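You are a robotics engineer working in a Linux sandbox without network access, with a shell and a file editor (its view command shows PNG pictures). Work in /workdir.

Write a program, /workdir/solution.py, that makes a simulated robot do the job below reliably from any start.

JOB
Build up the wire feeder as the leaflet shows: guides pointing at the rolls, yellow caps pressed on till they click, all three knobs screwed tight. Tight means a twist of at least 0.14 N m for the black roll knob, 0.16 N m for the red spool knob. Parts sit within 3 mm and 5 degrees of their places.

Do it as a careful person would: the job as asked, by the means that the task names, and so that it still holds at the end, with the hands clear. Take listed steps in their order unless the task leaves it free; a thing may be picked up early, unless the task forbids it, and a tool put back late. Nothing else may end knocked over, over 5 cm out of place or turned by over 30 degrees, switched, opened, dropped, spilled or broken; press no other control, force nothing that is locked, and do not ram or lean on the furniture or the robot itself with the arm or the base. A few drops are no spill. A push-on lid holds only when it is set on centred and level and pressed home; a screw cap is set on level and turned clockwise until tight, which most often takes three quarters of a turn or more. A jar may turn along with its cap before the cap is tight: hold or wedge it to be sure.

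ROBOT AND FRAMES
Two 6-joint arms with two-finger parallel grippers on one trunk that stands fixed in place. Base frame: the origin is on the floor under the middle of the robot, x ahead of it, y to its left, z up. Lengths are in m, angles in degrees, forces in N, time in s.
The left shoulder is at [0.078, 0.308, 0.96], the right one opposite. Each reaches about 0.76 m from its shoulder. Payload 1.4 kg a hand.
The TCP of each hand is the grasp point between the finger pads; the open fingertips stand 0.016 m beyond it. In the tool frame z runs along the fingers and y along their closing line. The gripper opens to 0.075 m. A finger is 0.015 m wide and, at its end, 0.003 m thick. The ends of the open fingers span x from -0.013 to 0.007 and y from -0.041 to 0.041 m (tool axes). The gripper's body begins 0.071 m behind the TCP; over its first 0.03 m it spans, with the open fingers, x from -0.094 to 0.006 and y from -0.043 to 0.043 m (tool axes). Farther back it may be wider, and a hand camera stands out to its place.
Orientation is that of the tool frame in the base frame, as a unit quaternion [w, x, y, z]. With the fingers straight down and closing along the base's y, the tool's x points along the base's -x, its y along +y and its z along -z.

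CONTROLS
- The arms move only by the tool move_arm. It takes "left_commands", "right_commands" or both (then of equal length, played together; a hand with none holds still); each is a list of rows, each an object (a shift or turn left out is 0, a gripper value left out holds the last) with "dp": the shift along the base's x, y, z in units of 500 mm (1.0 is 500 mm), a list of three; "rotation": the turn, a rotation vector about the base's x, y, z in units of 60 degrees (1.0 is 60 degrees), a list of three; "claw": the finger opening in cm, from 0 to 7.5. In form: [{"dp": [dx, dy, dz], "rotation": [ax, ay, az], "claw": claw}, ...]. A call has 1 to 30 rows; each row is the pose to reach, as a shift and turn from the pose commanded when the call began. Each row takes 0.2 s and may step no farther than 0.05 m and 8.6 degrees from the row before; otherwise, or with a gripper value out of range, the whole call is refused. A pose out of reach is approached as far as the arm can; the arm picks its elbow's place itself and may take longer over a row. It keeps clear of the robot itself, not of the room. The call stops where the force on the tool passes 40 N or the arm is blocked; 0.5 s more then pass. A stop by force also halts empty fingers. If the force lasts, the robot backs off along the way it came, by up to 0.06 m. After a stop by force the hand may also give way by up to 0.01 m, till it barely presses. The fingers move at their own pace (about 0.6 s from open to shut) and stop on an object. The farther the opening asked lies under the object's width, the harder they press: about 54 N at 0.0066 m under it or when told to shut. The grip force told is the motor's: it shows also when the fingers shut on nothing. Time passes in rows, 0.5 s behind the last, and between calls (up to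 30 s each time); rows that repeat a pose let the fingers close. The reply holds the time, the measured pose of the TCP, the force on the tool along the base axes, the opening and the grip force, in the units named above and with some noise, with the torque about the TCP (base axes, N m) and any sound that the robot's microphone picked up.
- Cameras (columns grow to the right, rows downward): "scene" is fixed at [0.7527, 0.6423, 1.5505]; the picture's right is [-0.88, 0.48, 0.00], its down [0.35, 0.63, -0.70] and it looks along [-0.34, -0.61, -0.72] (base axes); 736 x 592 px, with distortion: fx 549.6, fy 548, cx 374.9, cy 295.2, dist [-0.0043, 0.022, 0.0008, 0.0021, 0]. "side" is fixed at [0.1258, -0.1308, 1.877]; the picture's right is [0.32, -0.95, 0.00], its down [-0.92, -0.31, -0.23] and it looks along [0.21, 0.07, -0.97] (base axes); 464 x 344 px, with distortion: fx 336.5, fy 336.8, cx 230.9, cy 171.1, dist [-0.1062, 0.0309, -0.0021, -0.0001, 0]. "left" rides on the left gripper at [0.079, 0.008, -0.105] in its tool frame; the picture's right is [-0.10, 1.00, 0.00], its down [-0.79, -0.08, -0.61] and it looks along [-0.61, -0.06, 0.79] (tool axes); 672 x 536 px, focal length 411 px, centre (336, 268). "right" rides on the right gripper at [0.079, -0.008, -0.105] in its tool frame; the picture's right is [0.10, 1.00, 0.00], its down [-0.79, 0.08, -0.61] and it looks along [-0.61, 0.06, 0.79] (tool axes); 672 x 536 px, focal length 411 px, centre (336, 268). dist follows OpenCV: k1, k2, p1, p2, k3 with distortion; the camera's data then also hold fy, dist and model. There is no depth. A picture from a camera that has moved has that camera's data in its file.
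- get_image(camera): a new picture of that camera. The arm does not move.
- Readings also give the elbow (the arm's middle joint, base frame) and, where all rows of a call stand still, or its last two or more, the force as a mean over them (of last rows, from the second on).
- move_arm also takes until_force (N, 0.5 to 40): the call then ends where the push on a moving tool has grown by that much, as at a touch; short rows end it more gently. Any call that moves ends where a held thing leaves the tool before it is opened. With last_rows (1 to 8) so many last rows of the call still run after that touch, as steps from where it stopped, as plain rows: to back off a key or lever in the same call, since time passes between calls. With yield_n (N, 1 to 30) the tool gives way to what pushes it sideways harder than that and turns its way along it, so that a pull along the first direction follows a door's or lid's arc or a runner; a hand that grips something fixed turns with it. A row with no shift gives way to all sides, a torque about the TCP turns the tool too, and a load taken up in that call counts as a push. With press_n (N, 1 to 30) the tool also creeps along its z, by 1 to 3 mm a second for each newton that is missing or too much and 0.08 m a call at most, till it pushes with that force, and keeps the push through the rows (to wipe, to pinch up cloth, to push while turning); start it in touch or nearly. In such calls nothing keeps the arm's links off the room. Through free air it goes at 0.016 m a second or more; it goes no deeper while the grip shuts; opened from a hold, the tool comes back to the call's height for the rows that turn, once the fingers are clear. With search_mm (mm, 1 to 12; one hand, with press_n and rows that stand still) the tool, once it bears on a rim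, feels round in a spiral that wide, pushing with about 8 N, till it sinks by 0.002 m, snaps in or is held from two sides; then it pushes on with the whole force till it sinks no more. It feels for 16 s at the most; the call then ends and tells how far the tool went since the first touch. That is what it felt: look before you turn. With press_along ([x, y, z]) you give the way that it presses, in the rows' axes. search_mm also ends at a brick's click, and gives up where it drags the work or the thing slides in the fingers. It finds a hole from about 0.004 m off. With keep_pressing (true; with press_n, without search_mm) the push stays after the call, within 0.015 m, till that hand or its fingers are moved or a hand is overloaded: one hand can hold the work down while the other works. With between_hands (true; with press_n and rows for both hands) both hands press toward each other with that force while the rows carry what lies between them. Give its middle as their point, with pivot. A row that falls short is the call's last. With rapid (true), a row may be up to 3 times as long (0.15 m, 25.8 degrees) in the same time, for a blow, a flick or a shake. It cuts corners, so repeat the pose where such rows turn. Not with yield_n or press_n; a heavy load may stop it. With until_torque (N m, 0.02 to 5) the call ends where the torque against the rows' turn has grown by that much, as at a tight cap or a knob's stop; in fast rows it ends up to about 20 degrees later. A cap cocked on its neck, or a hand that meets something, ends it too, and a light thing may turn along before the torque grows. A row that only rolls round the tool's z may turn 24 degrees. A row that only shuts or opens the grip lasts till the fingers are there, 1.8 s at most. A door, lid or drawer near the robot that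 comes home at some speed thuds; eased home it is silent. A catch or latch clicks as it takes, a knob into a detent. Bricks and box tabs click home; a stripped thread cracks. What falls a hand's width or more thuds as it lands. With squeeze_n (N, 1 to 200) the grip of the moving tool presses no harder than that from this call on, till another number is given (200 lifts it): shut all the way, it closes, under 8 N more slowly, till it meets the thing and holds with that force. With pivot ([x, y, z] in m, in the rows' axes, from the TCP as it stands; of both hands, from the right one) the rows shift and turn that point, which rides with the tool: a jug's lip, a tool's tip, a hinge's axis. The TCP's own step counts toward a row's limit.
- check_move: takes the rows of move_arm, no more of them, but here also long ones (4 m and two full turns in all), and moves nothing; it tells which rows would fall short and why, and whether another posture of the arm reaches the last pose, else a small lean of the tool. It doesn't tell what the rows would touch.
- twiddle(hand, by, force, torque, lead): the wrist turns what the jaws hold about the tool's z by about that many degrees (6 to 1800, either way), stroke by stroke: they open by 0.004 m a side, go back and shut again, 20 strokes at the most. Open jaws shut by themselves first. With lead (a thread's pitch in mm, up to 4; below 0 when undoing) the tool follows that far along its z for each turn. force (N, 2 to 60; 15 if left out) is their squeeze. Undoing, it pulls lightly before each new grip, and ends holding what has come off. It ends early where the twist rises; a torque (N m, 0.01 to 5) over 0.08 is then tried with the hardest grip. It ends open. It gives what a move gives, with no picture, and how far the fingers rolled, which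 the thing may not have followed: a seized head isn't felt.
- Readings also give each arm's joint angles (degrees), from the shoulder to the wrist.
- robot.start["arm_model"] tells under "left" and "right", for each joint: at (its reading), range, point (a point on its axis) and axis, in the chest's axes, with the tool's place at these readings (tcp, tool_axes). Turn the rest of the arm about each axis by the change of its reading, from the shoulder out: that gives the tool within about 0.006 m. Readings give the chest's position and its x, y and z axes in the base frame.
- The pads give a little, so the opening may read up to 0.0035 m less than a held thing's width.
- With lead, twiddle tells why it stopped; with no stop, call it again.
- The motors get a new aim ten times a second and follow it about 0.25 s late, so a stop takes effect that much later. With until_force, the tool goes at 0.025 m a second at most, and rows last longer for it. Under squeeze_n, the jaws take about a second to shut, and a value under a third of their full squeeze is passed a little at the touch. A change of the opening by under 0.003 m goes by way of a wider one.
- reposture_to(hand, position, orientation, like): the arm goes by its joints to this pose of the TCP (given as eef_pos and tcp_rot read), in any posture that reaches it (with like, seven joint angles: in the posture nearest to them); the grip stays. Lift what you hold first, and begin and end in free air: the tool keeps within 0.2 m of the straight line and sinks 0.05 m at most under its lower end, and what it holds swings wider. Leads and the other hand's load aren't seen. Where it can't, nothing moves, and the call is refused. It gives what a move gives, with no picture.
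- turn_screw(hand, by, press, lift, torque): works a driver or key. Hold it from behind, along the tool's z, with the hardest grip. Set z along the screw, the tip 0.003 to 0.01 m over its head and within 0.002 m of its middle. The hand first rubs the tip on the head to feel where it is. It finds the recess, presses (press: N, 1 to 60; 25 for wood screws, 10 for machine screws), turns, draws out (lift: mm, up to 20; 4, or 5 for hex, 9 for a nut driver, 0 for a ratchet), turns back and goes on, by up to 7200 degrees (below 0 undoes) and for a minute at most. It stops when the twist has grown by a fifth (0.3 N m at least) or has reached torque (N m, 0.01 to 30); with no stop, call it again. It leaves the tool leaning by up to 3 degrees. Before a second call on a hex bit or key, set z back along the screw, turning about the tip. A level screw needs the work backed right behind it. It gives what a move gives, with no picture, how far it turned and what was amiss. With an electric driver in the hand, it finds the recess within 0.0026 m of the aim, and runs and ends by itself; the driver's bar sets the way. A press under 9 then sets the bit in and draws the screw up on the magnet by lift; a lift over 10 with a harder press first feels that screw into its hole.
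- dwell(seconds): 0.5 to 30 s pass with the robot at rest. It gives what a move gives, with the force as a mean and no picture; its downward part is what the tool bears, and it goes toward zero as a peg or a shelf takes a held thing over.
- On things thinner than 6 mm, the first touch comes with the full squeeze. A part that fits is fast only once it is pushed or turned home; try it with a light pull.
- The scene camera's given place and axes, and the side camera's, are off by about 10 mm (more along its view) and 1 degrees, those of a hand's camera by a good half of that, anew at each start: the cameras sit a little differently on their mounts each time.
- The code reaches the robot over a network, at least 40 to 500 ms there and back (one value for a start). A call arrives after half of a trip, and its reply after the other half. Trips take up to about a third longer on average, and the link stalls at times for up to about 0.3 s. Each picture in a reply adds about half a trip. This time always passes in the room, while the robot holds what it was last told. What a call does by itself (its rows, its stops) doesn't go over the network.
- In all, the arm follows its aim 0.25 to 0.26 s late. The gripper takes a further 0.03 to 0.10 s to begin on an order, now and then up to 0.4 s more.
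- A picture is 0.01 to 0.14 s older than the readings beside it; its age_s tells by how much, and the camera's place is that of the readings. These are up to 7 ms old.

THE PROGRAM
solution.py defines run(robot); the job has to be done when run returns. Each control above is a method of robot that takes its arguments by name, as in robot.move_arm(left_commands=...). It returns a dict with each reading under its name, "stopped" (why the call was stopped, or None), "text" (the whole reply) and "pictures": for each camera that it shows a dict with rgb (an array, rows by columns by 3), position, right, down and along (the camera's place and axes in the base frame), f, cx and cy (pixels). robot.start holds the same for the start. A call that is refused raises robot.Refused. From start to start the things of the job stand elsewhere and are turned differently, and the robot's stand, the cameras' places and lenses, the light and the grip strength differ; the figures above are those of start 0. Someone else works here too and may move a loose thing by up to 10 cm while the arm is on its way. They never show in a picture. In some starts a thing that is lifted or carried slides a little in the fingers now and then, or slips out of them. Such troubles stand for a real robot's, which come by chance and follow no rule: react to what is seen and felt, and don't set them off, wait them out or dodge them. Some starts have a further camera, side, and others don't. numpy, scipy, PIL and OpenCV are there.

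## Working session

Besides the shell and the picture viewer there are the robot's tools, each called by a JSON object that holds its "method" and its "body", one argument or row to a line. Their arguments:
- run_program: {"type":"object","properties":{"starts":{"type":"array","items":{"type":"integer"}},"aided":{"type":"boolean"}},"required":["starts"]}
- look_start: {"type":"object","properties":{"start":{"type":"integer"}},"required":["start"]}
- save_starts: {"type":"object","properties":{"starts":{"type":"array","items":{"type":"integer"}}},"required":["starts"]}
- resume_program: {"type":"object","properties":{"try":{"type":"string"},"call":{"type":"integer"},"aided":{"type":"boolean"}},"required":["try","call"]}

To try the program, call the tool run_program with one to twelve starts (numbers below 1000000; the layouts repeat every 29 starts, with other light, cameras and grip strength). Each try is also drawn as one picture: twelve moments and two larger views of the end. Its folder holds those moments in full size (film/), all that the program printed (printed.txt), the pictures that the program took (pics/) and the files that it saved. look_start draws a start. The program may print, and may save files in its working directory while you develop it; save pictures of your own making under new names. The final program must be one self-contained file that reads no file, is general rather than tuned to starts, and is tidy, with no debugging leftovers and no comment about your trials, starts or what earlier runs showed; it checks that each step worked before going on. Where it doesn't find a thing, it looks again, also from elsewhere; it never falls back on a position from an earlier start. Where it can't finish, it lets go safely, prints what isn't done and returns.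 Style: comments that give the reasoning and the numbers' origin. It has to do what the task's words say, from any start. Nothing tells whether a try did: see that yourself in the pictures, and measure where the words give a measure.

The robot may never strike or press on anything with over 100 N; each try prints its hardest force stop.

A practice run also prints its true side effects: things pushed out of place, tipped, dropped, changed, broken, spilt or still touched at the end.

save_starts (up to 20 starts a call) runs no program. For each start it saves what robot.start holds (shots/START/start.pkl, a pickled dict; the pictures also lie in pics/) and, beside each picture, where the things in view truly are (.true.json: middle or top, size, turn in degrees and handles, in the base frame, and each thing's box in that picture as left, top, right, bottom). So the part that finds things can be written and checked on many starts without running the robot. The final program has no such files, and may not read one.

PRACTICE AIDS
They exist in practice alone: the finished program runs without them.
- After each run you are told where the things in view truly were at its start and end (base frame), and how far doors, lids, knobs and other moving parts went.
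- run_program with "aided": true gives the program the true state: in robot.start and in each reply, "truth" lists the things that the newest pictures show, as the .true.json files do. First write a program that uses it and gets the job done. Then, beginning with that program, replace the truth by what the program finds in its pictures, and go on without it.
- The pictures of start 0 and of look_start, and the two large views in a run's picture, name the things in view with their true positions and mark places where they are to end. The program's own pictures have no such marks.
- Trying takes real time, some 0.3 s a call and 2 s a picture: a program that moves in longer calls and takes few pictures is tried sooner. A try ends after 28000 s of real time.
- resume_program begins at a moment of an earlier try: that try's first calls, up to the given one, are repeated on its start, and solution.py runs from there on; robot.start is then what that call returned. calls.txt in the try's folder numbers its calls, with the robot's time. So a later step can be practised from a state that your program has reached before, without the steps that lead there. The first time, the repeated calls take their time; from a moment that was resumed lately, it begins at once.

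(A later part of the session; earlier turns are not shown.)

```bash
cd /workdir; cat src/p5_arm.py
```

```text
# ------------------------------------------------------------------ calibration

class Calibration:
    """The plate's pose and each arm's errors, fitted to all views of the plate.

    The readings come from the motors. The true arm differs by a small fixed twist
    before each joint and at the tool (above all about the wrist's axes), and by
    backlash, which trails the way each motor is pulling.
    """

    UNMODELLED = spread(0.4, 0.4, 0.08, 0.08)

    def __init__(self):
        twists = np.tile(spread(1, 1, 0.15, 0.15), (7, 1))
        twists[0] = spread(15, 5, 0.5, 0.5)
        twists[range(6), np.add(AXES, 3)] = np.array([1, 1, 1, 3, 3, 3]) * DEG
        self.expected = np.r_[np.zeros(4), np.tile(np.r_[np.zeros(42), np.full(6, -0.1 * DEG)], 2)]
        self.spread = np.r_[np.ones(4), np.tile(np.r_[twists.ravel(), np.full(6, 0.06 * DEG)], 2)]
        self.x, self.views = self.expected.copy(), []
        self.of = {"left": slice(4, 52), "right": slice(52, 100)}
        self.unpack()

    def unpack(self):
        self.plate = pose(rz(self.x[3]), self.x[:3])
        self.twists = {side: [twist(x) for x in self.x[i][:42].reshape(7, 6)] for side, i in self.of.items()}
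        self.backlash = {side: self.x[i][42:] for side, i in self.of.items()}

    def frames(self, side, q):
        """The true frame before each joint, and last the tool's."""
        T, frames = shift(*BASE[side]), []
        for angle, axis, link, error in zip(q, AXES, LINKS, self.twists[side]):
            frames.append(T @ error)
            R = (rx, ry, rz)[axis](angle)
            T = frames[-1] @ pose(R, R @ link)
        return frames + [T @ pose(FINGERS_DOWN) @ self.twists[side][6]]

    def add(self, side, q, pull, plate_in_tool, information):
        A = adjoint(plate_in_tool)
        covariance = A @ np.linalg.inv(information + np.eye(6)) @ A.T + np.diag(self.UNMODELLED ** 2)
        self.views.append((side, q, pull, plate_in_tool, np.linalg.inv(covariance)))
        for sweep in range(4):
            H = np.diag(self.spread ** -2)
            g = H @ (np.r_[self.x[:4], self.expected[4:]] - self.x)
            for side in SIDES:
                # The task puts the fingertips within some millimetres of where they are read.
                frames = self.frames(side, np.zeros(6))
                J = np.zeros((3, len(self.x)))
                J[:, self.of[side]][:, :42] = np.hstack([adjoint(inv(frames[-1]) @ frame)[:3] for frame in frames])
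                H += J.T @ J / (3 * MM) ** 2
                g += J.T @ (inv(frames[-1]) @ fk(side, np.zeros(6)))[:3, 3] / (3 * MM) ** 2
            for side, q, pull, seen, weight in self.views:
                frames = self.frames(side, q + self.backlash[side] * pull)
                miss = untwist(inv(frames[-1]) @ self.plate @ inv(seen))
                by_twist = np.hstack([adjoint(inv(frames[-1]) @ frame) for frame in frames])
                J = np.zeros((6, len(self.x)))
                J[:, :4] = -adjoint(seen @ pose(rz(-self.x[3])))[:, [0, 1, 2, 5]]
                J[:, self.of[side]] = np.c_[by_twist, by_twist[:, 6 * np.arange(6) + AXES + 3] * pull]
                if sweep > 1:       # views that disagree with the rest count less
                    weight = weight / (1 + miss @ weight @ miss / 30)
                H += J.T @ weight @ J
                g += J.T @ weight @ miss
            self.x += np.linalg.solve(H, g)
            self.unpack()


# -------------------------------------------------------------------------- arm

OPEN = 75 * MM
SHOULDER = np.eye(6)[1]
STIFFNESS = np.array([80, 80, 80, 10, 10, 10])      # N m per radian of lead, from the force readings


class Setback(Exception):
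    """A step went wrong; the job takes stock and tries again."""


def camera_mount(side):
    """The pose of a hand's camera in the tool frame, as the task gives it but to more digits."""
    y = 1 if side == "left" else -1
    axes = np.array([(-0.0974 * y, 0.9952, 0), (-0.7871, -0.077 * y, -0.612), (-0.609, -0.0596 * y, 0.7909)]).T
    return pose(Rotation.from_matrix(axes).as_matrix(), (0.0792, 0.0077 * y, -0.10455 + 0.00085 * y))


def eased(steps, starting=(), slowing=(0.6, 0.3, 0.1)):
    """Shares of a way, slowing at the end: an abrupt stop would overshoot."""
    shares = np.cumsum([*starting, *[1] * int(steps + 1 - sum(starting) - sum(slowing)), *slowing])
    return shares / shares[-1]


def friction(q, way):
    """How far each command must lead to keep its joint moving that way.

    Measured as the lag at the end of slow moves. The shoulder's grows with the
    arm's reach, and lifting takes more than lowering.
    """
    reach = norm((chain("left", q)[1][4] - BASE["left"])[:2])
    return np.where(way > 0, [0.4, 0.55 + 2 * reach, 0.85, 0.85, 0.72, 0.9],
                    [-0.4, -0.3 - 3.8 * reach, -1.2, -0.85, -0.72, -0.9]) * DEG


class Arm:
    """One arm, steered joint by joint so that friction can be allowed for.

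    q is what the motors read and command what they were last told.
    load is the kind of part in the hand and held its pose in the tool frame.
    """

    def __init__(self, robot, side, calibration):
        self.robot, self.side, self.calibration = robot, side, calibration
        self.sounds = []
        self.read(robot.start)
        self.command, self.claw = self.q, self.opening
        self.load = self.held = self.width = None
        self.mount, self.outwards = camera_mount(side), np.sign(BASE[side][1])
        self.correction = np.eye(4)     # what a close view of the plate adds to the calibration
        self.parked = np.array([55 * self.outwards, -15, 10, -5, 0, 0]) * DEG

    def read(self, reply):
        w, x, y, z = reply[self.side + "_tcp_rot"]
        T = pose(Rotation.from_quat([x, y, z, w]).as_matrix(), reply[self.side + "_eef_pos"])
        q = np.delete(reply[self.side + "_joint angles"], 2) - (0, 0, 90, 90, 90, 0)
        q = q * DEG * ((-1, 1, 1, 1, 1, 1) if self.side == "left" else (1, 1, 1, 1, -1, -1))
        # The angles are rounded to 0.1 degree, the position to 0.1 mm: use both.
        model, weight = fk(self.side, q), 1 / np.r_[[1e-4] * 3, [1.5e-3] * 3, [5e-4] * 6]
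        miss = np.r_[T[:3, 3] - model[:3, 3], rotvec(T[:3, :3] @ model[:3, :3].T), np.zeros(6)]
        rows = np.vstack([jacobian(self.side, q), np.eye(6)]) * weight[:, None]
        self.q = q + np.linalg.lstsq(rows, miss * weight, rcond=None)[0]
        self.opening, self.reply = reply[self.side + "_gripper_width"], reply
        self.torque = reply[self.side + "_torque"][2]       # about the vertical, against a clockwise turn
        self.sounds.append(str(reply.get("heard", "")))

    @property
    def pull(self):
        return np.tanh((self.command - self.q) / (0.3 * DEG))

    @property
    def joints(self):
        """The readings less the backlash."""
        return self.q + self.calibration.backlash[self.side] * self.pull

    def tool_at(self, q):
        return self.correction @ self.calibration.frames(self.side, q)[-1]

    @property
    def tool(self):
        """Where the tool truly is."""
        return self.tool_at(self.joints)

    @property
    def part(self):
        return self.tool @ self.held

    def bearing(self, point):
        return np.arctan2(*(point - BASE[self.side])[1::-1])

    def nearest(self, T):
        """The joints that bring the tool truly nearest to T, and the reach to spare."""
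        q, spare = ik(self.side, T)
        for _ in range(3 if spare > -0.03 else 0):
            q, spare = ik(self.side, T @ inv(self.tool_at(q)) @ fk(self.side, q))
        return q, spare

    def solve(self, T, slack=2 * MM, margin=0.0):
        """The joints at which the tool truly is at T; None if out of reach."""
        q, spare = self.nearest(T)
        return q if spare > slack and (q > LOWER + margin).all() and (q < UPPER - margin).all() else None

    def towards(self, T):
        """The joints for T, or for a pose as near to it as the arm gets without a straight elbow."""
        q, spare = self.nearest(T)
        if spare < 2 * MM:
            q, _ = self.nearest(shift(*rz(q[0]) @ (spare - 2 * MM, 0, 0)) @ T)
        return np.clip(q, LOWER, UPPER)

    def send(self, commands, claw=None, **options):
        """Plays joint commands as rows, split where a step would be too long. False if stopped."""
        self.claw = self.claw if claw is None else float(np.clip(claw, 0, OPEN))
        steps, todo = [self.command], [limited(q + self.lifting(q)) for q in commands]
        while todo:
            step = untwist(inv(fk(self.side, steps[-1])) @ fk(self.side, todo[0]))
            if norm(step[:3]) > 0.049 or norm(step[3:]) > 8.4 * DEG:
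                todo.insert(0, (steps[-1] + todo[0]) / 2)
            else:
                steps.append(todo.pop(0))
        for batch in np.array_split(steps[1:], (len(steps) + 28) // 30):
            start = fk(self.side, self.command)
            rows = [dict(dp=((T[:3, 3] - start[:3, 3]) / 0.5).tolist(), claw=self.claw * 100,
                         rotation=(rotvec(T[:3, :3] @ start[:3, :3].T) / (60 * DEG)).tolist())
                    for T in (fk(self.side, q) for q in batch)]
            try:
                self.read(self.robot.move_arm(**{self.side + "_commands": rows}, **options))
            except self.robot.Refused as refusal:
                raise Setback(f"a move was refused: {refusal}") from refusal
            self.command = batch[-1]
            if self.reply["stopped"] or "out of reach" in self.reply["text"]:
                self.restate(limited(self.q + self.lifting(self.q)))
                return False
        return True

    def restate(self, command):
        """Sets the command outright.

        Rows only ever shift it, so whatever the robot makes of them near its limits would add up unseen.
        """
        T, self.command = fk(self.side, command), command
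        x, y, z, w = Rotation.from_matrix(T[:3, :3]).as_quat()
        with contextlib.suppress(self.robot.Refused):
            self.read(self.robot.reposture_to(hand=self.side, position=T[:3, 3].tolist(), orientation=[w, x, y, z],
                                              like=self.reply[self.side + "_joint angles"]))

    def lifting(self, q):
        """The leads that bear the load's weight."""
        return self.pushing(q, -WEIGHTS.get(self.load, 0))

    def pushing(self, q, force):
        """The leads with which the tool pushes straight down with that force."""
        return -jacobian(self.side, q)[2] * force / STIFFNESS

    def follow(self, path, claw=None, dwell=0, force=0, **options):
        """Moves the joints along a path, each command leading by the joint's friction."""
        last, commands = self.joints, []
        lead = np.clip(self.command - last - self.lifting(last), 0.6 * friction(last, -1), 0.6 * friction(last, 1))
        for q in path:
            lead = np.where(np.abs(q - last) > 0.02 * DEG, friction(q, q - last), lead)
            commands += [at + lead + self.pushing(q, force) for at in ([q] if commands else [last, q])]
            last = q
        return self.send(commands + commands[-1:] * dwell, claw, **options)

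    def go(self, T, step=5 * MM, dwell=1, **options):
        """Moves the tool along a straight line, by `step` a row."""
        start = self.tool
        way = untwist(inv(start) @ T)
        shares = eased(max(norm(way[:3]), 0.1 * norm(way[3:])) / step)
        return self.follow([self.towards(start @ twist(way * s)) for s in shares], dwell=dwell, **options)

    def hurry(self, path, claw):
        """Goes through postures in rows of 7 degrees or 45 mm, or of 5 degrees or 30 mm with a part."""
        places = np.array([fk(self.side, q)[:3, 3] for q in path])
        rows = np.maximum(np.abs(np.diff(path, axis=0)).max(1) / (7 * DEG), norm(np.diff(places, axis=0)) / 0.045)
        rows = np.r_[0, np.cumsum(rows * (1.45 if self.load else 1) + 1e-6)]
        # It brakes for long: the stretched arm would swing 20 mm past its goal.
        at = eased(rows[-1], (0.3, 0.6), 0.72 ** np.arange(1, 10)) * rows[-1]
        return self.follow(np.transpose([np.interp(at, rows, joint) for joint in np.transpose(path)]), claw)

    def open(self, claw):
        self.send([self.joints], claw)

    def shut(self, squeeze=200):
        """Shuts the fingers and waits till they press; now and then they start late."""
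        for _ in range(3):
            self.send([self.joints], 0, squeeze_n=squeeze)
            if self.reply[self.side + "_gripper_force"] > 12:
                return

    def steps_to(self, frame, T):
        """The small joint steps that bring a frame on the tool to the place and heading of T.

        The base and elbow joints are left out: they stick and jump by millimetres.
        """
        now, J = self.tool @ frame, jacobian(self.side, self.joints)
        J[:3] += np.cross(J[3:].T, now[:3, 3] - self.tool[:3, 3]).T
        turn, steps = rotvec(T[:3, :3] @ now[:3, :3].T)[2], np.zeros(6)
        n = 4 if abs(turn) > 0.8 * DEG else 3
        rows, joints = [0, 1, 2, 5][:n], [1, 3, 4, 5][:n]
        steps[joints] = np.linalg.solve(J[np.ix_(rows, joints)], np.r_[T[:3, 3] - now[:3, 3], turn][:n])
        return np.clip(steps, -4 * DEG, 4 * DEG)

    @staticmethod
    def pulse(steps):
        """The lead that, held for one row, moves each wrist joint by its step (from the measured response)."""
        size = np.abs(steps[3:])
        lead = np.minimum(np.array([0.9, 1.3, 1.3]) * DEG + size / (0.42, 0.5, 0.45), 6 * DEG)
        return np.r_[0, 0, 0, np.sign(steps[3:]) * lead * (size > 0.04 * DEG)]

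    def nudge(self, T):
        """Trims the tool's place by a few millimetres."""
        q, steps = self.joints, self.steps_to(np.eye(4), T)
        lead = friction(q, steps) * SHOULDER * (abs(steps[1]) > 0.2 * DEG)
        self.send([q + lead, q + lead + self.pulse(steps)] + [q + steps + lead] * 3)

    def peck(self, T):
        """Lifts the held part a little, trims it over T and lets it down with 2 to 4 N.

        Only the shoulder lifts and lowers, so the trimmed wrist stays as it is.
        Over a hole the part goes on for about 6 mm below T.
        """
        q, steps = self.joints, self.steps_to(self.held, T)
        up, down = (friction(q, -1) - 1.3 * DEG) * SHOULDER, friction(q, 1) * SHOULDER
        lifted = q + steps * SHOULDER + up
        self.send([lifted, lifted, lifted + self.pulse(steps), q + steps + up]
                  + [q + steps + down + more * DEG * SHOULDER for more in (-0.8, 0.2, 0.6, 0.9, 0.9)])

    def press(self, force, shake=0.0, turn=0.0):
        """Pushes down with about that force while the wrist circles and rolls with these leads."""
        q = self.joints
        push = self.pushing(q, force)
        aim = q + push + friction(q, push) * (0, 1, 1, 0, 0, 0)
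        phases = np.arange(12 if shake or turn else 0) * np.pi / 3
        wiggle = [np.array([0, 0, 0, shake * np.sin(a), shake * np.cos(a), turn * np.sin(a / 2)]) for a in phases]
        return self.send([aim] + [aim + lead for lead in wiggle] + [aim])

    def look(self):
        """A picture from this hand's camera, with the camera's true pose."""
        pic = Picture(self.robot.get_image(camera=self.side)["pictures"][self.side])
        pic.T = self.tool @ self.mount
        pic.in_front = [(finger_shape(self.opening), inv(self.mount))]
        return pic

    def find_mount(self, pic):
        """Learns how the camera sits on the hand, from the outline of the open fingers."""
        fingers = finger_shape(self.opening)
        fits = [Fit(pic, fingers, shift(x * MM, y * MM, z * MM) @ inv(self.mount), spread(6, 6, 0.15, 0.15), (10, 6, 4, 2))
                for x, y, z in [(0, 0, 0), *itertools.product((-5, 0, 5), (-5, 5), (-8, 8))]]
        best = max(fits, key=lambda fit: fit.score)
        fit = Fit(pic, fingers, best.view, spread(4, 4, 0.5, 0.5), (2, 1.5, 1, 0.7))
        trace("fingers", self.side, fit.score)
        if fit.score > 0.6:
            self.mount = inv(fit.view)

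    def sight_plate(self, pic):
        """Adds a view of the plate to the calibration; False if it is not seen."""
        guess = inv(pic.T) @ self.calibration.plate
        fit = Fit(pic, PLATE, guess, spread(5, 5, 1, 1), (6, 3, 1.5, 0.8))
        if fit.score < 0.7:
            fit = find_plate(pic, self.calibration.plate[2, 3])
        if fit is None or fit.score < 0.6:
            return False
        fit = Fit(pic, PLATE, fit.view, spread(5, 5, 2, 2), (2, 1.2, 0.8, 0.7))
        self.calibration.add(self.side, self.q, self.pull, self.mount @ fit.view, fit.information)
        pic.T = self.calibration.plate @ inv(fit.view)
        return True

    def viewpoints(self, target, distances):
        """Postures, with their tool poses, from which the camera sees the target at these distances."""
        for turn, pitch, lean, distance in itertools.product((0, -35, 35, -70, 70), (-25, -5, 15, 30), (0, -20, 20), distances):
            R = rz(self.bearing(target) + turn * DEG) @ ry(-pitch * DEG) @ rx(lean * DEG) @ FINGERS_DOWN
            # The fingers fill the lower half of the picture, so aim with the upper one.
            T = pose(R, target - R @ apply(self.mount, distance * unit(np.array([0, -0.2, 1]))))
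            q = self.solve(T, 10 * MM, 10 * DEG)
            if q is not None:
                yield q, T
```

```bash
cd /workdir; sed -n 245,365p src/p7_job.py
```

```text
                        if seat.kind in GUIDES and not self.is_placed(self.on_seat(arm, pic, seat), seat)]
        for seat in doubtful:
            bench.fitted.remove(seat)
            bench.loose = [part for part in bench.loose if part.kind is not seat.kind]
            self.last_seen = bench.seated(seat)[:3, 3]
            try:
                self.search(seat)
            finally:
                if not any(part.kind is seat.kind for part in bench.loose):
                    bench.fitted.append(seat)

    def check_load(self, arm):
        """Measures how the part sits in the hand and, where the plate shows, where the hand is."""
        pic, kind = arm.look(), arm.load
        guess = inv(arm.mount) @ arm.held
        fit = match_part(pic, kind, [guess], 2 * MM, spread(1.5, 1.5, 0.7, 2))
        if fit.score < 0.6:
            # It may have slid or swivelled between the pads.
            swivels = [shift(z=9 * MM) @ pose(ry(a * DEG)) @ shift(z=-9 * MM) for a in range(-30, 31, 6)]
            wider = match_part(pic, kind, [inv(arm.mount) @ S @ arm.held for S in swivels], 10 * MM, spread(5, 5, 4, 4))
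            if wider.score > fit.score + 0.12:      # the best of many guesses scores a little more by chance
                fit = wider
        trace("held", fit.score, untwist(inv(guess) @ fit.view) * U)
        if fit.score < 0.45:
            raise Setback("the part is not seen in the hand")
        arm.held = arm.mount @ fit.view
        self.align(arm, pic)

    def align(self, arm, pic):
        """Corrects the hand's pose by the plate as this picture shows it."""
        things = self.bench.fixed()[1:] + ([(arm.load.shape, arm.part)] if arm.load else [])
        pic.in_front[1:] = [(shape, inv(pic.T) @ T) for shape, T in things]
        fit = Fit(pic, PLATE, inv(pic.T) @ self.bench.plate, spread(1.5, 1.5, 0.2, 0.2), (5, 3, 1.5, 0.8))
        trace("align", fit.score, fit.count, (self.bench.plate @ inv(fit.view) @ inv(arm.mount) - arm.tool)[:3, 3] / MM)
        if fit.score > 0.6 and fit.count > 60:
            arm.correction = self.bench.plate @ inv(pic.T @ fit.view) @ arm.correction
            pic.T = self.bench.plate @ inv(fit.view)

    # ---- handling

    def widest_opening(self, arm, T, width, but=None):
        """The opening that leaves the fingers most room on both of their sides."""
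        gaps = [gap for gap in np.arange(8, 2, -1) * MM if width + 2 * gap <= OPEN + MM]
        return width + 2 * max(gaps, key=lambda gap: min(gap, self.bench.hand_room(arm, T, width + 2 * gap, but) + MM))

    def look_closely(self, arm, part):
        """The part as seen from the hand just above it; None if it is gone or lies otherwise.

        Where it can't be made out from there, the hand looks from elsewhere and comes back.
        """
        kind, posture, claw = part.kind, arm.joints, arm.claw
        astray = not upright(part.T) or part.T[2, 3] > self.bench.table + 0.02
        for n, (_, pic) in enumerate(itertools.chain([(arm, arm.look())], self.views_of(part.middle, 2, [arm]))):
            for new in self.take_stock(pic, kind if astray or n else None, part):
                if new.kind is kind and norm(new.middle - part.middle) < 15 * MM:
                    turn = yaw_of(inv(part.T) @ new.T)
                    new.T = new.T @ spin(wrap(turn, kind.period * DEG) - turn)
                    trace("close", n, new.score, untwist(inv(part.T) @ new.T) * U)
                    if norm(untwist(inv(part.T) @ new.T)[3:]) > 15 * DEG:
                        return None
                    if n:
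                        self.travel(arm, posture, claw)
                    return new
            if part not in self.bench.loose:
                break
        self.bench.forget(part)
        return None

    def pick(self, arm, part, hold):
        """Takes a part up. False if a look from close by calls for another plan."""
        kind, T = part.kind, part.T @ hold.T
        rise = apply(part.T, kind.shape.corners)[:, 2].max() + 16 * MM - apply(T, FINGERTIP)[2]
        self.travel(arm, arm.towards(shift(z=rise) @ T), self.widest_opening(arm, T, hold.width, part))
        part = self.look_closely(arm, part)
        if part is None:
            return False
        T = part.T @ hold.T
        if arm.solve(T, 0) is None or self.bench.hand_room(arm, T, arm.opening, part) < 0:
            return False
        self.reach_down(arm, T)
        arm.shut()
        trace("shut", arm.opening / MM, hold.width / MM, untwist(inv(T) @ arm.tool) * U)
        self.bench.forget(part)
        self.check_width(arm, hold)
        # The jaws centre the part and square it to themselves.
        x, _, z, _, swivel, _ = untwist(inv(arm.tool) @ T)
        arm.load, arm.held, arm.width = kind, twist([x, 0, z, 0, swivel, 0]) @ inv(hold.T), arm.opening
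        self.lift(arm)
        return True

    def lift(self, arm):
        """Draws the held part straight up off the table, or off any pin that it may be on."""
        def caught(rise):
            return PLATE.distance(apply(inv(self.bench.plate) @ shift(z=rise) @ arm.part, foot)).min() < 8 * MM

        foot = np.array([(0, 0, 0)] + [(x, 0, 0) for x in (-0.02, 0.02) if arm.load is LEVER])
        T = shift(z=next(rise for rise in itertools.count(20 * MM, 5 * MM) if not caught(rise))) @ arm.tool
        for _ in range(2):
            arm.go(T)
            self.check_grip(arm)
            if arm.tool[2, 3] > T[2, 3] - 12 * MM:
                return
        raise Setback("the part does not come up")

    @staticmethod
    def check_width(arm, hold):
        # The pads give, so the opening reads up to 3.5 mm under the part's width.
        if not -5.5 * MM < arm.opening - hold.width < 2.5 * MM:
            raise Setback("the fingers did not close on the part")

    @staticmethod
    def check_grip(arm):
        if arm.load and arm.opening < arm.width - 5 * MM:
            raise Setback("the part has left the fingers")

    def let_go(self, arm):
        """Opens the fingers and draws them up clear of the part."""
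        rise = arm.load.height if arm.load else 0.025
        if arm.load:
            self.last_seen, arm.load = arm.part[:3, 3], None
        arm.send([arm.joints])      # without its leads the arm doesn't spring aside when it is freed
```

```bash
cd /workdir; cat src/p3_models.py; cat dev/harness.py; cat dev/build.py; cat dev/ed.py
```

```text
# ------------------------------------------------------- the feeder and its parts
# Sizes are in mm, measured by fitting these shapes to close-up pictures.
# Plate frame: origin in the middle of its top, x along the wire from the spool
# to the outlet, y from the pinion towards the pressure arms.
# Part frames: origin at the foot of the part, on the axis on which it is fitted.

DOWN = (0, 0, -1)
PLATE_HEIGHT = 42 * MM
SOCKETS = ((-23, -11.15), (55, -11.15), (133, -11.15))
SHAFT = (55, -44.5)
STUDS = ((19, -26.7), (91, -26.7))
ARM_SEATS = ((19, 22.3), (91, 22.3))
LONG_PINS = tuple((x - 20, y) for x, y in ARM_SEATS)
SPINDLE = (-108, 21.4)


def plate_shape():
    s = Shape(1.5).box(-170, 170, -80, 80, -42, -0.5, edges=False)
    s.box(-193, 193, -12, 12, -42, -35, edges=False)       # the two lugs that bolt it down
    s.loop(rect(-168, 168, -78, 78, 0), spacing=4)
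    for x, y in itertools.product((-160, 160), (-70, 70)):
        s.loop(ring(3.3, 0.3, x, y, 16))
    for x, y in SOCKETS:
        s.box(x - 10.1, x + 10.1, y - 10.1, y + 10.1, 0, 7, creases=False)
    s.box(SHAFT[0] - 3.75, SHAFT[0] + 3.75, SHAFT[1] - 3.75, SHAFT[1] + 3.75, 0, 15.4)
    posts = [(19.8, 0, 3, *SPINDLE, 64), (7.9, 3, 46.5, *SPINDLE, 32), (4.7, 46.5, 60.3, *SPINDLE, 24)]
    for stud, (x, y) in zip(STUDS, ARM_SEATS):
        posts += [(3.9, 0, 30, *stud, 24), (3.9, 0, 33.3, x - 20, y, 24), (3.9, 0, 15.4, x + 20, y, 24)]
    for post in posts:
        s.cylinder(*post, creases=False)
    return s.done()


def leaflet_shape(lean=30.8 * DEG):
    """An A3 sheet that leans back on its stand; origin in the middle of its lower edge."""
    y, z = 302.5 * np.sin(lean), 302.5 * np.cos(lean)
    s = Shape(6).solid(rect(-212, 212, 0, y + 2, 0), rect(-212, 212, y, y + 2, z), edges=False)
    outline = np.array([(-212, 0, 0), (212, 0, 0), (212, y, z), (-212, y, z)])
    return s.loop(outline, normal=(0, -np.cos(lean), np.sin(lean))).done()


def trunk_shape():
    """The beam that carries the arms, which may overhang the table, and their bases. In the base frame."""
    s = Shape()
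    for y in range(-400, 400, 100):
        s.box(-60, 160, y, y + 100, 823, 893, edges=False)
    for x, y, _ in BASE.values():
        s.cylinder(50, 893, 1010, x / MM, y / MM, 12)
    return s.done()


def finger_shape(opening):
    """The two fingers in the tool frame, with the outline that the hand's camera sees."""
    outline = np.array([(6.7, 20.6, -43.2), (6.5, 7.6, -11.4), (6.3, 2.7, 16.4),
                        (5.4, 0.05, 16.4), (-6.8, -0.3, 13.9), (-44.3, 1.7, -28.2)])
    s, half = Shape(), opening / MM / 2
    for sign in (-1, 1):
        points = (outline + (0, half, 0)) * (1, sign, 1)
        s.line(points if half > 20 else points[:4], normal=(1, 0, 0))
        sections = [rect(back, 6.5, *sorted((sign * half, sign * (half + thick))), z)
                    for back, thick, z in ((-82, 30, -71), (-30, 7.6, -11.4), (-6, 2.7, 16.4))]
        for low, high in zip(sections, sections[1:]):
            s.solid(low, high, edges=False)
    return s.done()


def guide_shape(*back):
    return Shape().box(-6.8, 6.8, -6.8, 6.8, 0.1, 31.8).nose(4.3, 1.1, 7, 19, 14).nose(*back, 14).done()


def arm_shape():
    s = Shape().box(-29, 29, -10, 10, 0, 24.4).box(-8, 8, -29.2, -10, 20.5, 24.4)
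    s.cylinder(11, 9.1, 18.3, 0, -22).loop(ring(3.85, 24.8, 0, -22))
    return s.loop(ring(4.35, 24.4, -20, 0)).loop(ring(4.35, 24.4, 20, 0)).done()


def spool_shape():
    s = Shape(1.5).cylinder(50, 0, 3, n=96).cylinder(44, 3, 42, n=48).cylinder(50, 42, 45, n=96)
    s.loop(ring(28.85, 45, n=64)).loop(ring(11.2, 45)).loop(ring(8.25, 45))
    for k, y in itertools.product(range(3), (-1.2, 1.2)):
        s.line(np.array([(12, y, 45), (28, y, 45)]) @ rz(k * 120 * DEG).T, spacing=0.7)
    return s.done()


def gear_shape(teeth, hub, height, hole, detailed):
    """Module 1. Teeth would trap a rough guess, so the first fit uses a plain disc."""
    r = teeth / 2
    s = Shape().cylinder(r + 0.3, 0, 7.9, edges=not detailed, creases=False)
    s.cylinder(hub, 8, height).loop(hole + (0, 0, height), spacing=0.5).loop(hole, normal=DOWN, spacing=0.5)
    if detailed:
        s.loop(toothed(teeth, r - 1.15, r + 1, 1.05, 0.45, 8), spacing=2)
    return s.done()


def star_knob_shape():
    s = Shape().cylinder(17.8, 0, 3).cylinder(16, 3, 19.7, edges=False)
    s.loop(ring(5.3, 19.8), spacing=0.5).loop(ring(5.3, 0), normal=DOWN)
    return s.loop(toothed(8, 14.1, 17.8, 3.7, 2, 19.8)).done()


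class Kind:
    """A kind of part.

    colour and shade: its class of pixels, and for grey ones the range of its log brightness
    against the table's. period: the turn in degrees after which it looks the same (1: round).
    holds: (headings of the hand, width, lowest place for the fingertips, x, y).
    """

    def __init__(self, name, shape, colour, period, holds, shade=(-9, 9), detailed=None):
        self.name, self.shape, self.colour, self.period = name, shape, colour, period
        self.holds, self.shade, self.detailed = holds, shade, detailed
        self.height, self.radius = shape.corners[:, 2].max(), norm(shape.corners[:, :2]).max()
        self.middle = np.array([0, 0, self.height / 2])


TABLE, GREY, GREEN, YELLOW, RED, BLUE = range(6)
ANY = range(0, 360, 15)
GUIDE_HOLDS = [((0, 180), 14, 15, 0, 0), ((90, 270), 14, 22, 0, 0)]
PINION_SIZES = 36, 9.9, 20, rect(-4.3, 4.3, -4.3, 4.3, 0)
GEAR_SIZES = 44, 10.8, 19.1, ring(4.3, 0)

PLATE, LEAFLET, TRUNK = plate_shape(), leaflet_shape(), trunk_shape()
INLET = Kind("white inlet guide", guide_shape(5.4, 5.4, -7, -14), GREY, 360, GUIDE_HOLDS, (0, 9))
MIDDLE = Kind("green middle guide", guide_shape(4.3, 1.1, -7, -19), GREEN, 180, GUIDE_HOLDS)
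OUTLET = Kind("brass outlet guide", guide_shape(5.4, 5.4, -7, -14), YELLOW, 360, GUIDE_HOLDS)
PINION = Kind("brass pinion", gear_shape(*PINION_SIZES, False), YELLOW, 90, [(ANY, 20, 10, 0, 0)],
              detailed=gear_shape(*PINION_SIZES, True))
GEAR = Kind("grey drive gear", gear_shape(*GEAR_SIZES, False), GREY, 1, [(ANY, 22, 10, 0, 0)], (-0.8, 0.2),
            detailed=gear_shape(*GEAR_SIZES, True))
ROLL = Kind("steel feed roll", Shape().cylinder(15, 0, 12).loop(ring(11.3, 12)).done(), GREY, 1,
            [(ANY, 30, 2.5, 0, 0)], (-0.5, 9))
KNOB = Kind("black roll knob", Shape().cylinder(12.7, 0, 21.5).loop(ring(4.3, 0), normal=DOWN).done(), GREY, 1,
            [(ANY, 26, 7, 0, 0)], (-9, -0.6))
LEVER = Kind("red pressure arm", arm_shape(), RED, 360,
             [((90, 270), 58, 11, 0, y) for y in (0, -5)] + [((0, 180), 20, 13, x, 0) for x in (-20, 20)])
CAP = Kind("yellow pivot cap", Shape().cylinder(7.9, 0, 13.8).solid(ring(7.9, 13.8), ring(6.1, 16.5), foot=False)
           .loop(ring(4.3, 0), normal=DOWN).done(), YELLOW, 1, [(ANY, 16, 3.5, 0, 0)])
# The spool is wider than the jaws: one finger takes its rim, the other the tube in its middle.
SPOOL = Kind("blue wire spool", spool_shape(), BLUE, 120,
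             [((a + 90, a + 270), 61.2, 35, *(rz(a * DEG) @ (19.4, 0, 0))[:2]) for a in (0, 120, 240)])
STAR_KNOB = Kind("red spool knob", star_knob_shape(), RED, 45, [(ANY, 35, 7, 0, 0)])
GUIDES, KNOBS = (INLET, MIDDLE, OUTLET), (KNOB, STAR_KNOB)
WEIGHTS = {SPOOL: 2.2}      # N, from the sag of the arm; the other parts are too light to matter
HOLLOWS = {SPOOL: (-15,), STAR_KNOB: (4,), GEAR: (3,), ROLL: (0,)}      # where a fingertip dips in, beyond the axis
KINDS = INLET, MIDDLE, OUTLET, PINION, GEAR, ROLL, KNOB, LEVER, CAP, SPOOL, STAR_KNOB

# The leaflet's steps in their order. turn: the part's heading on the plate, which may differ by
# any multiple of `any_turn`. Heights: the part's foot when home, the mouth at which it must be
# lined up, and the top of whatever it has to pass on the way there.
Seat = namedtuple("Seat", "kind xy turn any_turn foot mouth top")
SEATS = [Seat(INLET, SOCKETS[0], 0, 360, 0, 7, 7), Seat(MIDDLE, SOCKETS[1], 0, 180, 0, 7, 7),
         Seat(OUTLET, SOCKETS[2], 180, 360, 0, 7, 7), Seat(PINION, SHAFT, 0, 90, 0, 16, 16),
         *(Seat(GEAR, xy, 0, 15, 0, 31, 31) for xy in STUDS),
         *(Seat(ROLL, xy, 0, 15, 8, 19.5, 31) for xy in STUDS),
         *(Seat(KNOB, xy, 0, 15, 20, 31, 31) for xy in STUDS),
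         *(Seat(LEVER, xy, 0, 360, 0, 34, 34) for xy in ARM_SEATS),
         *(Seat(CAP, xy, 0, 15, 25.5, 34, 34) for xy in LONG_PINS),
         Seat(SPOOL, SPINDLE, 0, 15, 3, 47, 60.3), Seat(STAR_KNOB, SPINDLE, 0, 15, 48, 60.3, 60.3)]
import pickle as _pickle, time as _time, traceback as _tb, sys as _sys
LOG=[];G={};U=np.array([1e3]*3+[1/DEG]*3)
np.set_printoptions(precision=1,suppress=True,linewidth=220)
def note(tag,**kw): LOG.append(dict(kind='note',tag=tag,**kw))
class Logged:
    def __init__(s,r):
        s._r=r;s.start=r.start;s.Refused=r.Refused;s.n=s.pics=s.t=0;s.truth=r.start.get('truth');s._log('start',{},r.start)
    def _log(s,name,kw,o):
        d={k:v for k,v in o.items() if k!='pictures'};d['pictures']={c:{k:v for k,v in p.items() if k!='rgb'} for c,p in (o.get('pictures') or {}).items()}
        if not d['pictures']: d.pop('truth',None)
        LOG.append(dict(kind=name,kw=kw,o=d,n=s.n));s.t=o.get('t',s.t);s.pics+=name=='get_image'
        if o.get('stopped') or o.get('heard') or 'out of reach' in o.get('text',''): trace('!!',name,(o.get('stopped') or '')[:110],o.get('heard'),'OOR'*('out of reach' in o['text']))
    def __getattr__(s,name):
        def f(**kw):
            s.n+=1
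            try: o=getattr(s._r,name)(**kw)
            except s.Refused as e: LOG.append(dict(kind=name,kw=kw,refused=str(e),n=s.n));trace('!! refused',name,str(e)[:150]);raise
            s._log(name,kw,o);s.truth=o.get('truth') or s.truth;return o
        return f
def _true(kind,p):
    ts=[t for t in G['r'].truth or [] if t['name']==kind.name]
    return min(ts,key=lambda t:norm(np.array(t['centre'])-p)) if ts else None
def TRUEZ(kind,T): return _true(kind,T[:3,3])['foot_top_z'][0]
def _f(x):
    if isinstance(x,(float,np.floating)):return f'{x:.2f}'
    if isinstance(x,np.ndarray):return '['+' '.join(f'{v:.1f}' for v in x.ravel())+']'
    return str(x)
def trace(tag,*a):
    a=list(a);r=G.get('r')
    if tag=='seen': p=a[0];note('seen',part=p.kind.name,P=p.T,score=p.score);return
    if tag=='stock': a=[len(a[0].loose)]+[(k.name,n) for k in KINDS if (n:=sum(p.kind is k for p in a[0].loose)-sum(s.kind is k for s in SEATS))]
    if tag=='turned': t=_true(a[0].kind,G['job'].bench.seated(a[0])[:3,3]);a[0]=t and f"z{(t['foot_top_z'][0]-.782)*1e3:.0f} y{t['yaw']:.0f} t{t['tilt']}"
    if tag=='done': t=_true(a[0].kind,G['job'].bench.seated(a[0])[:3,3]);a=[a[0].kind.name,t and (t['centre'],t['yaw'],t['tilt'])]
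    if a and isinstance(a[0],Arm):
        arm,T=a[:2];P=arm.part;Rb=rz(-arm.bearing(T[:3,3]));tl=Rb@P[:3,2];e=np.r_[Rb@(P[:3,3]-T[:3,3]),tl[:2],wrap(yaw_of(P)-yaw_of(T))]*U;t=_true(arm.load,P[:3,3]);o=arm.reply
        note('where',what=tag,part=arm.load.name,e=e,t=t,P=P,H=arm.held,rest=a[2:],T=T)
        a=[e,'F',np.array(o[arm.side+'_wrist_force']),'tz',o[arm.side+'_torque'][2],'lead',(arm.command-arm.q)/DEG,t and f"true z{(t['foot_top_z'][0]-.782)*1e3:.0f} y{t['yaw']:.0f} t{t['tilt']}"]+a[2:]
    print(f'{r.t:.0f}s c{r.n} p{r.pics-1}' if r else '',tag,*map(_f,a),file=G['out'],flush=True)
_send=Arm.send
def _s(self,commands,claw=None,**o):
    r=_send(self,commands,claw,**o);note('sent',side=self.side,q=self.q,cmd=self.command,tool=self.tool);return r
Arm.send=_s
_look=Arm.look
def _l(self,*a,**k):
    p=_look(self,*a,**k);b=G['job'].bench
    note('look',side=self.side,q=self.q,cmd=self.command,T=p.T,mount=self.mount,opening=self.opening,plate=self.calibration.plate,load=self.load and self.load.name,held=self.held,leaflet=b.leaflet,fitted=len(b.fitted));return p
Arm.look=_l
_init=Job.__init__
def _i(self,robot): G['job']=self;_init(self,robot)
Job.__init__=_i
_run=run
class _Tee:
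    def write(s,x): _sys.__dict__['_so'].write(x);G['out'].write(x)
    def flush(s):pass
def run(robot):
    G['out']=open('out.txt','w');_sys._so=_sys.stdout;_sys.stdout=_Tee();t=_time.time();r=G['r']=Logged(robot)
    try:_run(r)
    except Exception:print(_tb.format_exc()[-700:])
    finally:
        _pickle.dump(LOG,open('log.pkl','wb'));print('fitted',len(G['job'].bench.fitted),'real',round(_time.time()-t),'cpu',round(_time.process_time()));_sys.stdout=_sys._so;G['out'].close()
import glob,sys,re
src=''.join(open(f).read() for f in sorted(glob.glob('/workdir/src/p*.py')))
clean=re.sub(r'^ *trace\(.*\n','',src,flags=re.M)
open('/workdir/dev/sol.py','w').write(clean)
if sys.argv[1:]==['final']: open('/workdir/solution.py','w').write(clean)
elif len(sys.argv)>1: open('/workdir/solution.py','w').write(src+''.join('\n'+open(f).read() for f in sys.argv[1:]))
def sub(f,*pairs):
    p='/workdir/src/'+f if not f.startswith('/') else f;s=open(p).read()
    for a,b in zip(pairs[::2],pairs[1::2]):
        assert s.count(a)==1,(s.count(a),a);s=s.replace(a,b)
    open(p,'w').write(s)
def between(f,a,b,new):
    p='/workdir/src/'+f;s=open(p).read();i=s.index(a);j=s.index(b,i) if b else len(s);open(p,'w').write(s[:i]+new+s[j:])
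```

```bash
cd /workdir; cat src/p4_vision.py
```

```text
# ----------------------------------------------------------------------- vision
# `view` always is the pose of a shape in the frame of the camera.

class Picture:
    """An undistorted picture; T is the camera's pose in the base frame."""

    def __init__(self, data):
        self.rgb, self.f = np.ascontiguousarray(data["rgb"]), data["f"]
        # Pixel centres are at whole numbers here and at halves in the camera's data.
        self.centre = np.array([data["cx"], data["cy"]]) - 0.5
        self.size = np.array(self.rgb.shape[1::-1])
        if "dist" in data:
            given, square = (np.array([[self.f, 0, self.centre[0]], [0, fy, self.centre[1]], [0, 0, 1]])
                             for fy in (data["fy"], self.f))
            self.rgb = cv2.undistort(self.rgb, given, np.array(data["dist"]), None, square)
        axes = np.array([data["right"], data["down"], data["along"]]).T
        self.T = pose(Rotation.from_matrix(axes).as_matrix(), data["position"])
        self.smooth = cv2.GaussianBlur(self.rgb.astype(np.float32), (0, 0), 0.7)
        self.gradient = [cv2.Scharr(self.smooth, -1, *order) / 32 for order in ((1, 0), (0, 1))]
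        self.in_front = []      # (shape, view) of known things that may hide others
        self.maps = {}

    def pixels(self, points):
        return points[..., :2] / np.maximum(points[..., 2:], MM) * self.f + self.centre

    def inside(self, uv, border=3):
        return ((uv > border) & (uv < self.size - 1 - border)).all(-1)

    def rays(self, uv):
        xy = (np.asarray(uv) - self.centre) / self.f
        return np.concatenate([xy, np.ones_like(xy[..., :1])], -1)

    def on_level(self, uv, z):
        """Where the rays through these pixels meet the level plane at height z."""
        rays = self.rays(uv) @ self.T[:3, :3].T
        return self.T[:3, 3] + rays * (z - self.T[2, 3]) / np.minimum(rays[..., 2:], -0.01)

    def edges_across(self, uv, normals, reach):
        """Offsets and weights of the four clearest edges along each normal."""
        steps = np.arange(-reach, reach + 1.0)
        grid = (uv[:, None] + steps[:, None] * normals[:, None]).astype(np.float32)
        gx, gy = (cv2.remap(g, grid, None, cv2.INTER_CUBIC) for g in self.gradient)
        nx, ny = normals[:, 0, None, None], normals[:, 1, None, None]
        across, along = norm(gx * nx + gy * ny), norm(gy * nx - gx * ny)
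        a, b, c = across[:, :-2], across[:, 1:-1], across[:, 2:]
        # An edge counts only as far as it runs the way of the model's edge.
        strength = np.where((b > a) & (b >= c), np.maximum(b - 1.5 * along[:, 1:-1], 0), 0)
        offset = steps[1:-1] + 0.5 * (a - c) / np.minimum(a - 2 * b + c, -1e-6)
        best = np.argsort(-strength, 1)[:, :4]
        strength, offset = (np.take_along_axis(v, best, 1) for v in (strength, offset))
        # Three grey levels a pixel is just clear of the cameras' grain.
        weight = strength ** 2 / (strength ** 2 + 9) * np.sqrt(strength / (strength[:, :1] + 1e-6))
        return np.clip(offset, -reach, reach), weight

    def edge_maps(self, shrink):
        """For eight directions, how much each pixel stands out as an edge of that direction."""
        if shrink not in self.maps:
            small = cv2.resize(self.smooth, None, fx=1 / shrink, fy=1 / shrink, interpolation=cv2.INTER_AREA)
            gx, gy = (cv2.Scharr(small, -1, *order) / 32 for order in ((1, 0), (0, 1)))
            xx, xy, yy = (np.einsum("ijk,ijk->ij", *pair) for pair in ((gx, gx), (gx, gy), (gy, gy)))
            turns = np.arange(8, dtype=np.float32) * np.float32(np.pi / 8)
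            across = [np.sqrt(np.abs(c * c * xx + 2 * c * s * xy + s * s * yy))
                      for c, s in zip(np.cos(turns), np.sin(turns))]
            edges = [1 - 16 / (16 + np.maximum(across[k] - across[k - 4], 0) ** 2) for k in range(8)]
            self.maps[shrink] = np.array([cv2.GaussianBlur(e, (0, 0), 1.2) - cv2.blur(e, (17, 17)) / 2 for e in edges])
        return self.maps[shrink]

    @cached_property
    def colours(self):
        """The class of each pixel, by the log ratios red/green and blue/green, which shadows leave alone."""
        log = np.log(cv2.GaussianBlur(self.smooth, (0, 0), 0.8) + 8)
        tint = log[..., ::2] - log[..., 1:2]
        # The table is the commonest pale green. Whatever the colour cast, grey lies (0.15, 0.10) from it.
        counts, red, blue = np.histogram2d(*tint[::3, ::3].reshape(-1, 2).T, 16, [(-0.23, -0.07), (-0.24, -0.06)],
                                           weights=self.smooth[::3, ::3, 1].ravel() ** 2)
        i, j = np.unravel_index(cv2.blur(counts, (3, 3)).argmax(), counts.shape)
        tint = tint - (red[i:i + 2].mean(), blue[j:j + 2].mean())
        colours = np.where(norm(tint) < 0.08, TABLE, GREY)
        tint = tint - (0.15, 0.10)
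        hue, vivid = np.arctan2(tint[..., 1], tint[..., 0]), norm(tint) > 0.4
        for colour, angle in ((GREEN, -146), (YELLOW, -76), (RED, -8), (BLUE, 138)):
            colours[vivid & (np.abs(wrap(hue - angle * DEG)) < 34 * DEG)] = colour
        return colours

    def silhouette(self, things):
        """The pixels that these (shape, view) cover."""
        mask = np.zeros(self.size[::-1], np.uint8)
        for shape, view in things:
            for _, _, corners in shape.solids:
                points = apply(view, corners)
                if points[:, 2].min() > 0.005:
                    cv2.fillConvexPoly(mask, cv2.convexHull(np.round(self.pixels(points)).astype(np.int32)), 1)
        return mask


def edge_points(pic, shape, view):
    """Indices, pixels and normals of the shape's edge points that show in the picture."""
    i = shape.visible(inv(view)[:3, 3])
    points = apply(view, shape.points[i])
    i = i[(points[:, 2] > 0.03) & pic.inside(pic.pixels(points))]
    for other, other_view in pic.in_front:
        back = inv(other_view)
        i = i[~other.hides(back[:3, 3], apply(back @ view, shape.points[i]), 0.7 * MM)]
    points = apply(view, shape.points[i])
    uv = pic.pixels(points)
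    along = unit(pic.pixels(points + shape.along[i] @ view[:3, :3].T * 1e-4) - uv)
    return i, uv, np.c_[-along[:, 1], along[:, 0]]


class Fit:
    """Pulls a shape's edges onto those in the picture, from coarse to fine.

    `spread` is the uncertainty of the guess (shift and turn in the shape's frame),
    `blurs` the capture ranges in pixels. Gives view, its information matrix, and
    score: the share of the edge points that found an edge.
    """

    def __init__(self, pic, shape, guess, spread, blurs=(3, 1.5, 0.8)):
        self.view, self.information, self.score, self.count = guess, np.zeros((6, 6)), 0.0, 0
        prior = np.diag(1 / np.square(spread))
        for blur in blurs:
            i, uv, normals = edge_points(pic, shape, self.view)
            if len(i) < 12:
                return
            offsets, weights = pic.edges_across(uv, normals, int(2.5 * blur + 3))
            for _ in range(5):
                points = apply(self.view, shape.points[i])
                misses = offsets - ((pic.pixels(points) - uv) * normals).sum(1)[:, None]
                votes = weights * np.exp(-0.5 * (misses / blur) ** 2)
                total = votes.sum(1)
                miss, found = (votes * misses).sum(1) / (total + 1e-9), total / (total + 0.25)
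                pull = np.c_[normals, -(normals * points[:, :2]).sum(1) / points[:, 2]]
                pull = pull * pic.f / points[:, 2:] @ self.view[:3, :3]
                J = np.c_[pull, np.cross(shape.points[i], pull)]
                weighted = J.T * found / (1.5 * blur) ** 2
                step = np.linalg.solve(weighted @ J + prior,
                                       weighted @ miss - prior @ untwist(inv(guess) @ self.view))
                self.view = self.view @ twist(step)
        self.information, self.score, self.count = weighted @ J, found.mean() / 0.8, len(i)


def spread(across, up, tilt, turn):
    """Uncertainty of a pose, given in mm and degrees."""
    return np.array([across * MM, across * MM, up * MM, tilt * DEG, tilt * DEG, turn * DEG])


def slide(pic, shape, view, radius, normal):
    """Shifts a guess by up to `radius`, within the plane of that normal, to where its edges match best."""
    i, uv, normals = edge_points(pic, shape, view)
    if len(i) < 12:
        return 0.0, view
    middle = apply(view, shape.points[i].mean(0))
    shrink = 2 if pic.f / middle[2] * MM > 1.8 else 1
    reach, every = int(radius * pic.f / middle[2] / shrink) + 1, len(i) // 150 + 1
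    maps, steps = pic.edge_maps(shrink), np.arange(-reach, reach + 1)
    u, v = ((uv[::every] + 0.5) / shrink).astype(int).T[..., None, None]
    direction = np.round(np.arctan2(normals[::every, 1], normals[::every, 0]) * 8 / np.pi).astype(int) % 8
    match = maps[direction[:, None, None], np.clip(v + steps[:, None], 0, maps.shape[1] - 1),
                 np.clip(u + steps, 0, maps.shape[2] - 1)].mean(0)
    dv, du = np.unravel_index(match.argmax(), match.shape)
    ray = pic.rays(pic.pixels(middle) + shrink * steps[[du, dv]])
    return match.max(), shift(*(ray * (middle @ normal) / (ray @ normal) - middle)) @ view


def match_part(pic, kind, guesses, radius, doubt, on_table=False):
    """The best fit of a part within `radius` of any of the guessed views."""
    normal = pic.T[2, :3] if on_table else np.array([0, 0, 1])
    slid = sorted((slide(pic, kind.shape, view, radius, normal) for view in guesses), key=lambda s: -s[0])
    fits = []
    for _, view in slid:
        steps = [untwist(inv(fit.view) @ view) for fit in fits]
        if len(fits) < 5 and all(norm(s[:3]) > 2 * MM or norm(s[3:]) > doubt[3:].max() * 2 for s in steps):
            fits.append(Fit(pic, kind.shape, view, doubt))
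    fit = max(fits, key=lambda fit: judge(pic, kind, fit) if on_table else fit.score)
    if kind.detailed and pic.f / fit.view[2, 3] * MM > 1.6:
        fit = max((Fit(pic, kind.detailed, fit.view @ spin(turn * DEG), doubt, (1.5, 1.2, 1, 0.8))
                   for turn in (range(-12, 13, 2) if kind is PINION else range(-4, 5, 2))), key=lambda fit: fit.score)
    return fit


def set_on(kind, R, place):
    """The pose of a part so turned, with its middle over the place and its lowest point level with it."""
    return pose(R, place - np.r_[(R @ kind.middle)[:2], (kind.shape.corners @ R[2]).min()])


def resting(kind, place, tipped=False):
    """The poses in which a part can rest with its middle over this place."""
    if not tipped:
        turns = [rz(a * DEG) for a in range(0, kind.period, 15)]
    else:
        lying = [rx(np.pi / 2) @ rz(a * DEG) for a in range(0, kind.period, 90)]
        turns = [rz(a * DEG) @ R for R in lying for a in ANY]
        if kind not in (ROLL, SPOOL, *GUIDES):      # these are alike both ways up, or too slim to land on their heads
            turns += [rz(a * DEG) @ rx(np.pi) for a in range(0, kind.period, 15)]
    return [set_on(kind, R, place) for R in turns]


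class Sighting:
    """A loose part: how well it matched, its kind and pose, and how far off the camera was."""

    def __init__(self, score, kind, T, distance):
        self.score, self.kind, self.T, self.range = score, kind, T, distance
        self.middle = apply(T, kind.middle)


def judge(pic, kind, fit):
    """A fit's score, lessened as far as the part's colour fails to fill its outline and end there."""
    free = pic.silhouette(pic.in_front) == 0
    outline = pic.silhouette([(kind.shape, fit.view)])
    band = int(4 * MM * pic.f / max(fit.view[2, 3], 0.05)) + 2
    near, far = (cv2.dilate(outline, np.ones((2 * r + 1, 2 * r + 1))) for r in (2, band))
    inside, around, own = (outline > 0) & free, (far > near) & free, pic.colours == kind.colour
    table = around & (pic.colours == TABLE)
    if (own & inside).sum() < 20 or not around.any():
        return 0.0
    if table.any():
        shade = np.log((np.median(pic.smooth[own & inside]) + 8) / (np.median(pic.smooth[table]) + 8))
        if not kind.shade[0] < shade < kind.shade[1]:
            return 0.0
    filled = 0.5 if kind in (ROLL, SPOOL) else 0.8      # these show the table or wire too
    shown = fit.count / len((kind.shape.visible(inv(fit.view)[:3, 3])))
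    return fit.score * min(1, own[inside].mean() / filled) * (1 - own[around].mean()) ** 2 * min(1, 0.5 + shown)


def spot_parts(pic, kinds, z, within, tipped=False):
    """Parts of these kinds that rest at height z, at places for which `within` holds."""
    hidden = cv2.dilate(pic.silhouette(pic.in_front), np.ones((7, 7)))
    sightings = []
    for colour in {kind.colour for kind in kinds}:
        mask = ((pic.colours == colour) & (hidden == 0)).astype(np.uint8)
        mask = cv2.morphologyEx(mask, cv2.MORPH_OPEN, np.ones((2, 2)))
        outlines, nesting = cv2.findContours(mask, cv2.RETR_CCOMP, cv2.CHAIN_APPROX_SIMPLE)
        for n, outline in enumerate(outlines):
            blob = cv2.moments(cv2.convexHull(outline))
            if blob["m00"] < 60 or nesting[0, n, 3] >= 0:
                continue
            uv, rivals = np.array([blob["m10"], blob["m01"]]) / blob["m00"], []
            for kind in (kind for kind in kinds if kind.colour == colour):
                place = pic.on_level(uv, z + kind.middle[2]) - kind.middle
                views = [inv(pic.T) @ T for T in resting(kind, place, tipped)]
                area = cv2.contourArea(cv2.convexHull(np.float32(pic.pixels(apply(views[0], kind.shape.corners)))))
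                if within(place) and 0.35 < blob["m00"] / area < 2:
                    fit = match_part(pic, kind, views, 4 * MM + kind.radius / 3, spread(4, 2, 0.5, 10), True)
                    rivals.append(Sighting(judge(pic, kind, fit), kind, pic.T @ fit.view, norm(fit.view[:3, 3])))
            sightings += sorted(rivals, key=lambda s: s.score)[-1:]
    return sightings


def find_plate(pic, z):
    """Finds the plate by its three black sockets in a row and the black spool seat.

    z, the height of its top, need only be roughly right: the scale is fitted too.
    """
    log, grey = np.log(pic.smooth.mean(2) + 10), (pic.colours == GREY).astype(np.float32)
    size = int(0.045 * pic.f / (pic.T[2, 3] - z)) | 1
    darkness = cv2.GaussianBlur(cv2.morphologyEx(log, cv2.MORPH_BLACKHAT, np.ones((size, size))), (0, 0), size / 10)
    darkness *= cv2.blur(grey, (size, size)) ** 2
    peaks = (darkness == cv2.dilate(darkness, np.ones((size // 2, size // 2)))) & (darkness > 0.2)
    spots = pic.on_level(np.argwhere(peaks)[:, ::-1], z)
    dark = np.array([(*xy, 4) for xy in (*SOCKETS, SPINDLE)]) * MM
    bare = np.array([(x, y, 0) for x in (-145, -60, -35, 125, 150) for y in (-50, 55)]) * MM
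    beside = np.array([(x, y, -42) for x in (-120, 0, 120) for y in (-115, 115)] + [(-215, 40, -42), (215, 40, -42)]) * MM
    evidence = ((dark, 2 * np.minimum(darkness, 0.5)), (bare, grey - 2 * darkness), (beside, pic.colours == TABLE))
    guesses = []
    for (a, b), (i, j) in itertools.product(itertools.permutations(spots[norm(spots[:, :2]) < 0.9], 2),
                                            ((0, 1), (0, 2), (1, 2))):
        scale = norm(dark[j] - dark[i]) / norm(b - a)
        if 0.8 < scale < 1.25:
            socket = pic.T[:3, 3] + scale * (a - pic.T[:3, 3])
            view = inv(pic.T) @ pose(rz(np.arctan2(*(b - a)[1::-1])), socket) @ shift(*-dark[i])
            total = 0
            for points, image in evidence:
                u, v = np.clip(np.round(pic.pixels(apply(view, points))), 0, pic.size - 1).astype(int).T
                total += image[v, u].mean()
            guesses.append((total, view))
    guesses.sort(key=lambda guess: -guess[0])
    fits = [Fit(pic, PLATE, view, spread(15, 20, 3, 3), (8, 6, 4, 3, 2, 1.2, 0.8)) for _, view in guesses[:5]]
    return max(fits, key=lambda fit: fit.score, default=None)


def find_leaflet(pic, plate):
    """Fits the outline of the leaflet, which stands on the table somewhere behind the plate."""
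    views = [inv(pic.T) @ plate @ shift(x, 0.17, -PLATE_HEIGHT) @ spin(turn * DEG)
             for x in (-0.1, 0, 0.1) for turn in range(-30, 31, 2)]
    slid = sorted((slide(pic, LEAFLET, view, 0.07, pic.T[2, :3]) for view in views), key=lambda s: -s[0])
    return max((Fit(pic, LEAFLET, view, spread(10, 1, 0.3, 2)) for _, view in slid[:8]),
               key=lambda fit: fit.score * np.sqrt(fit.count))
```

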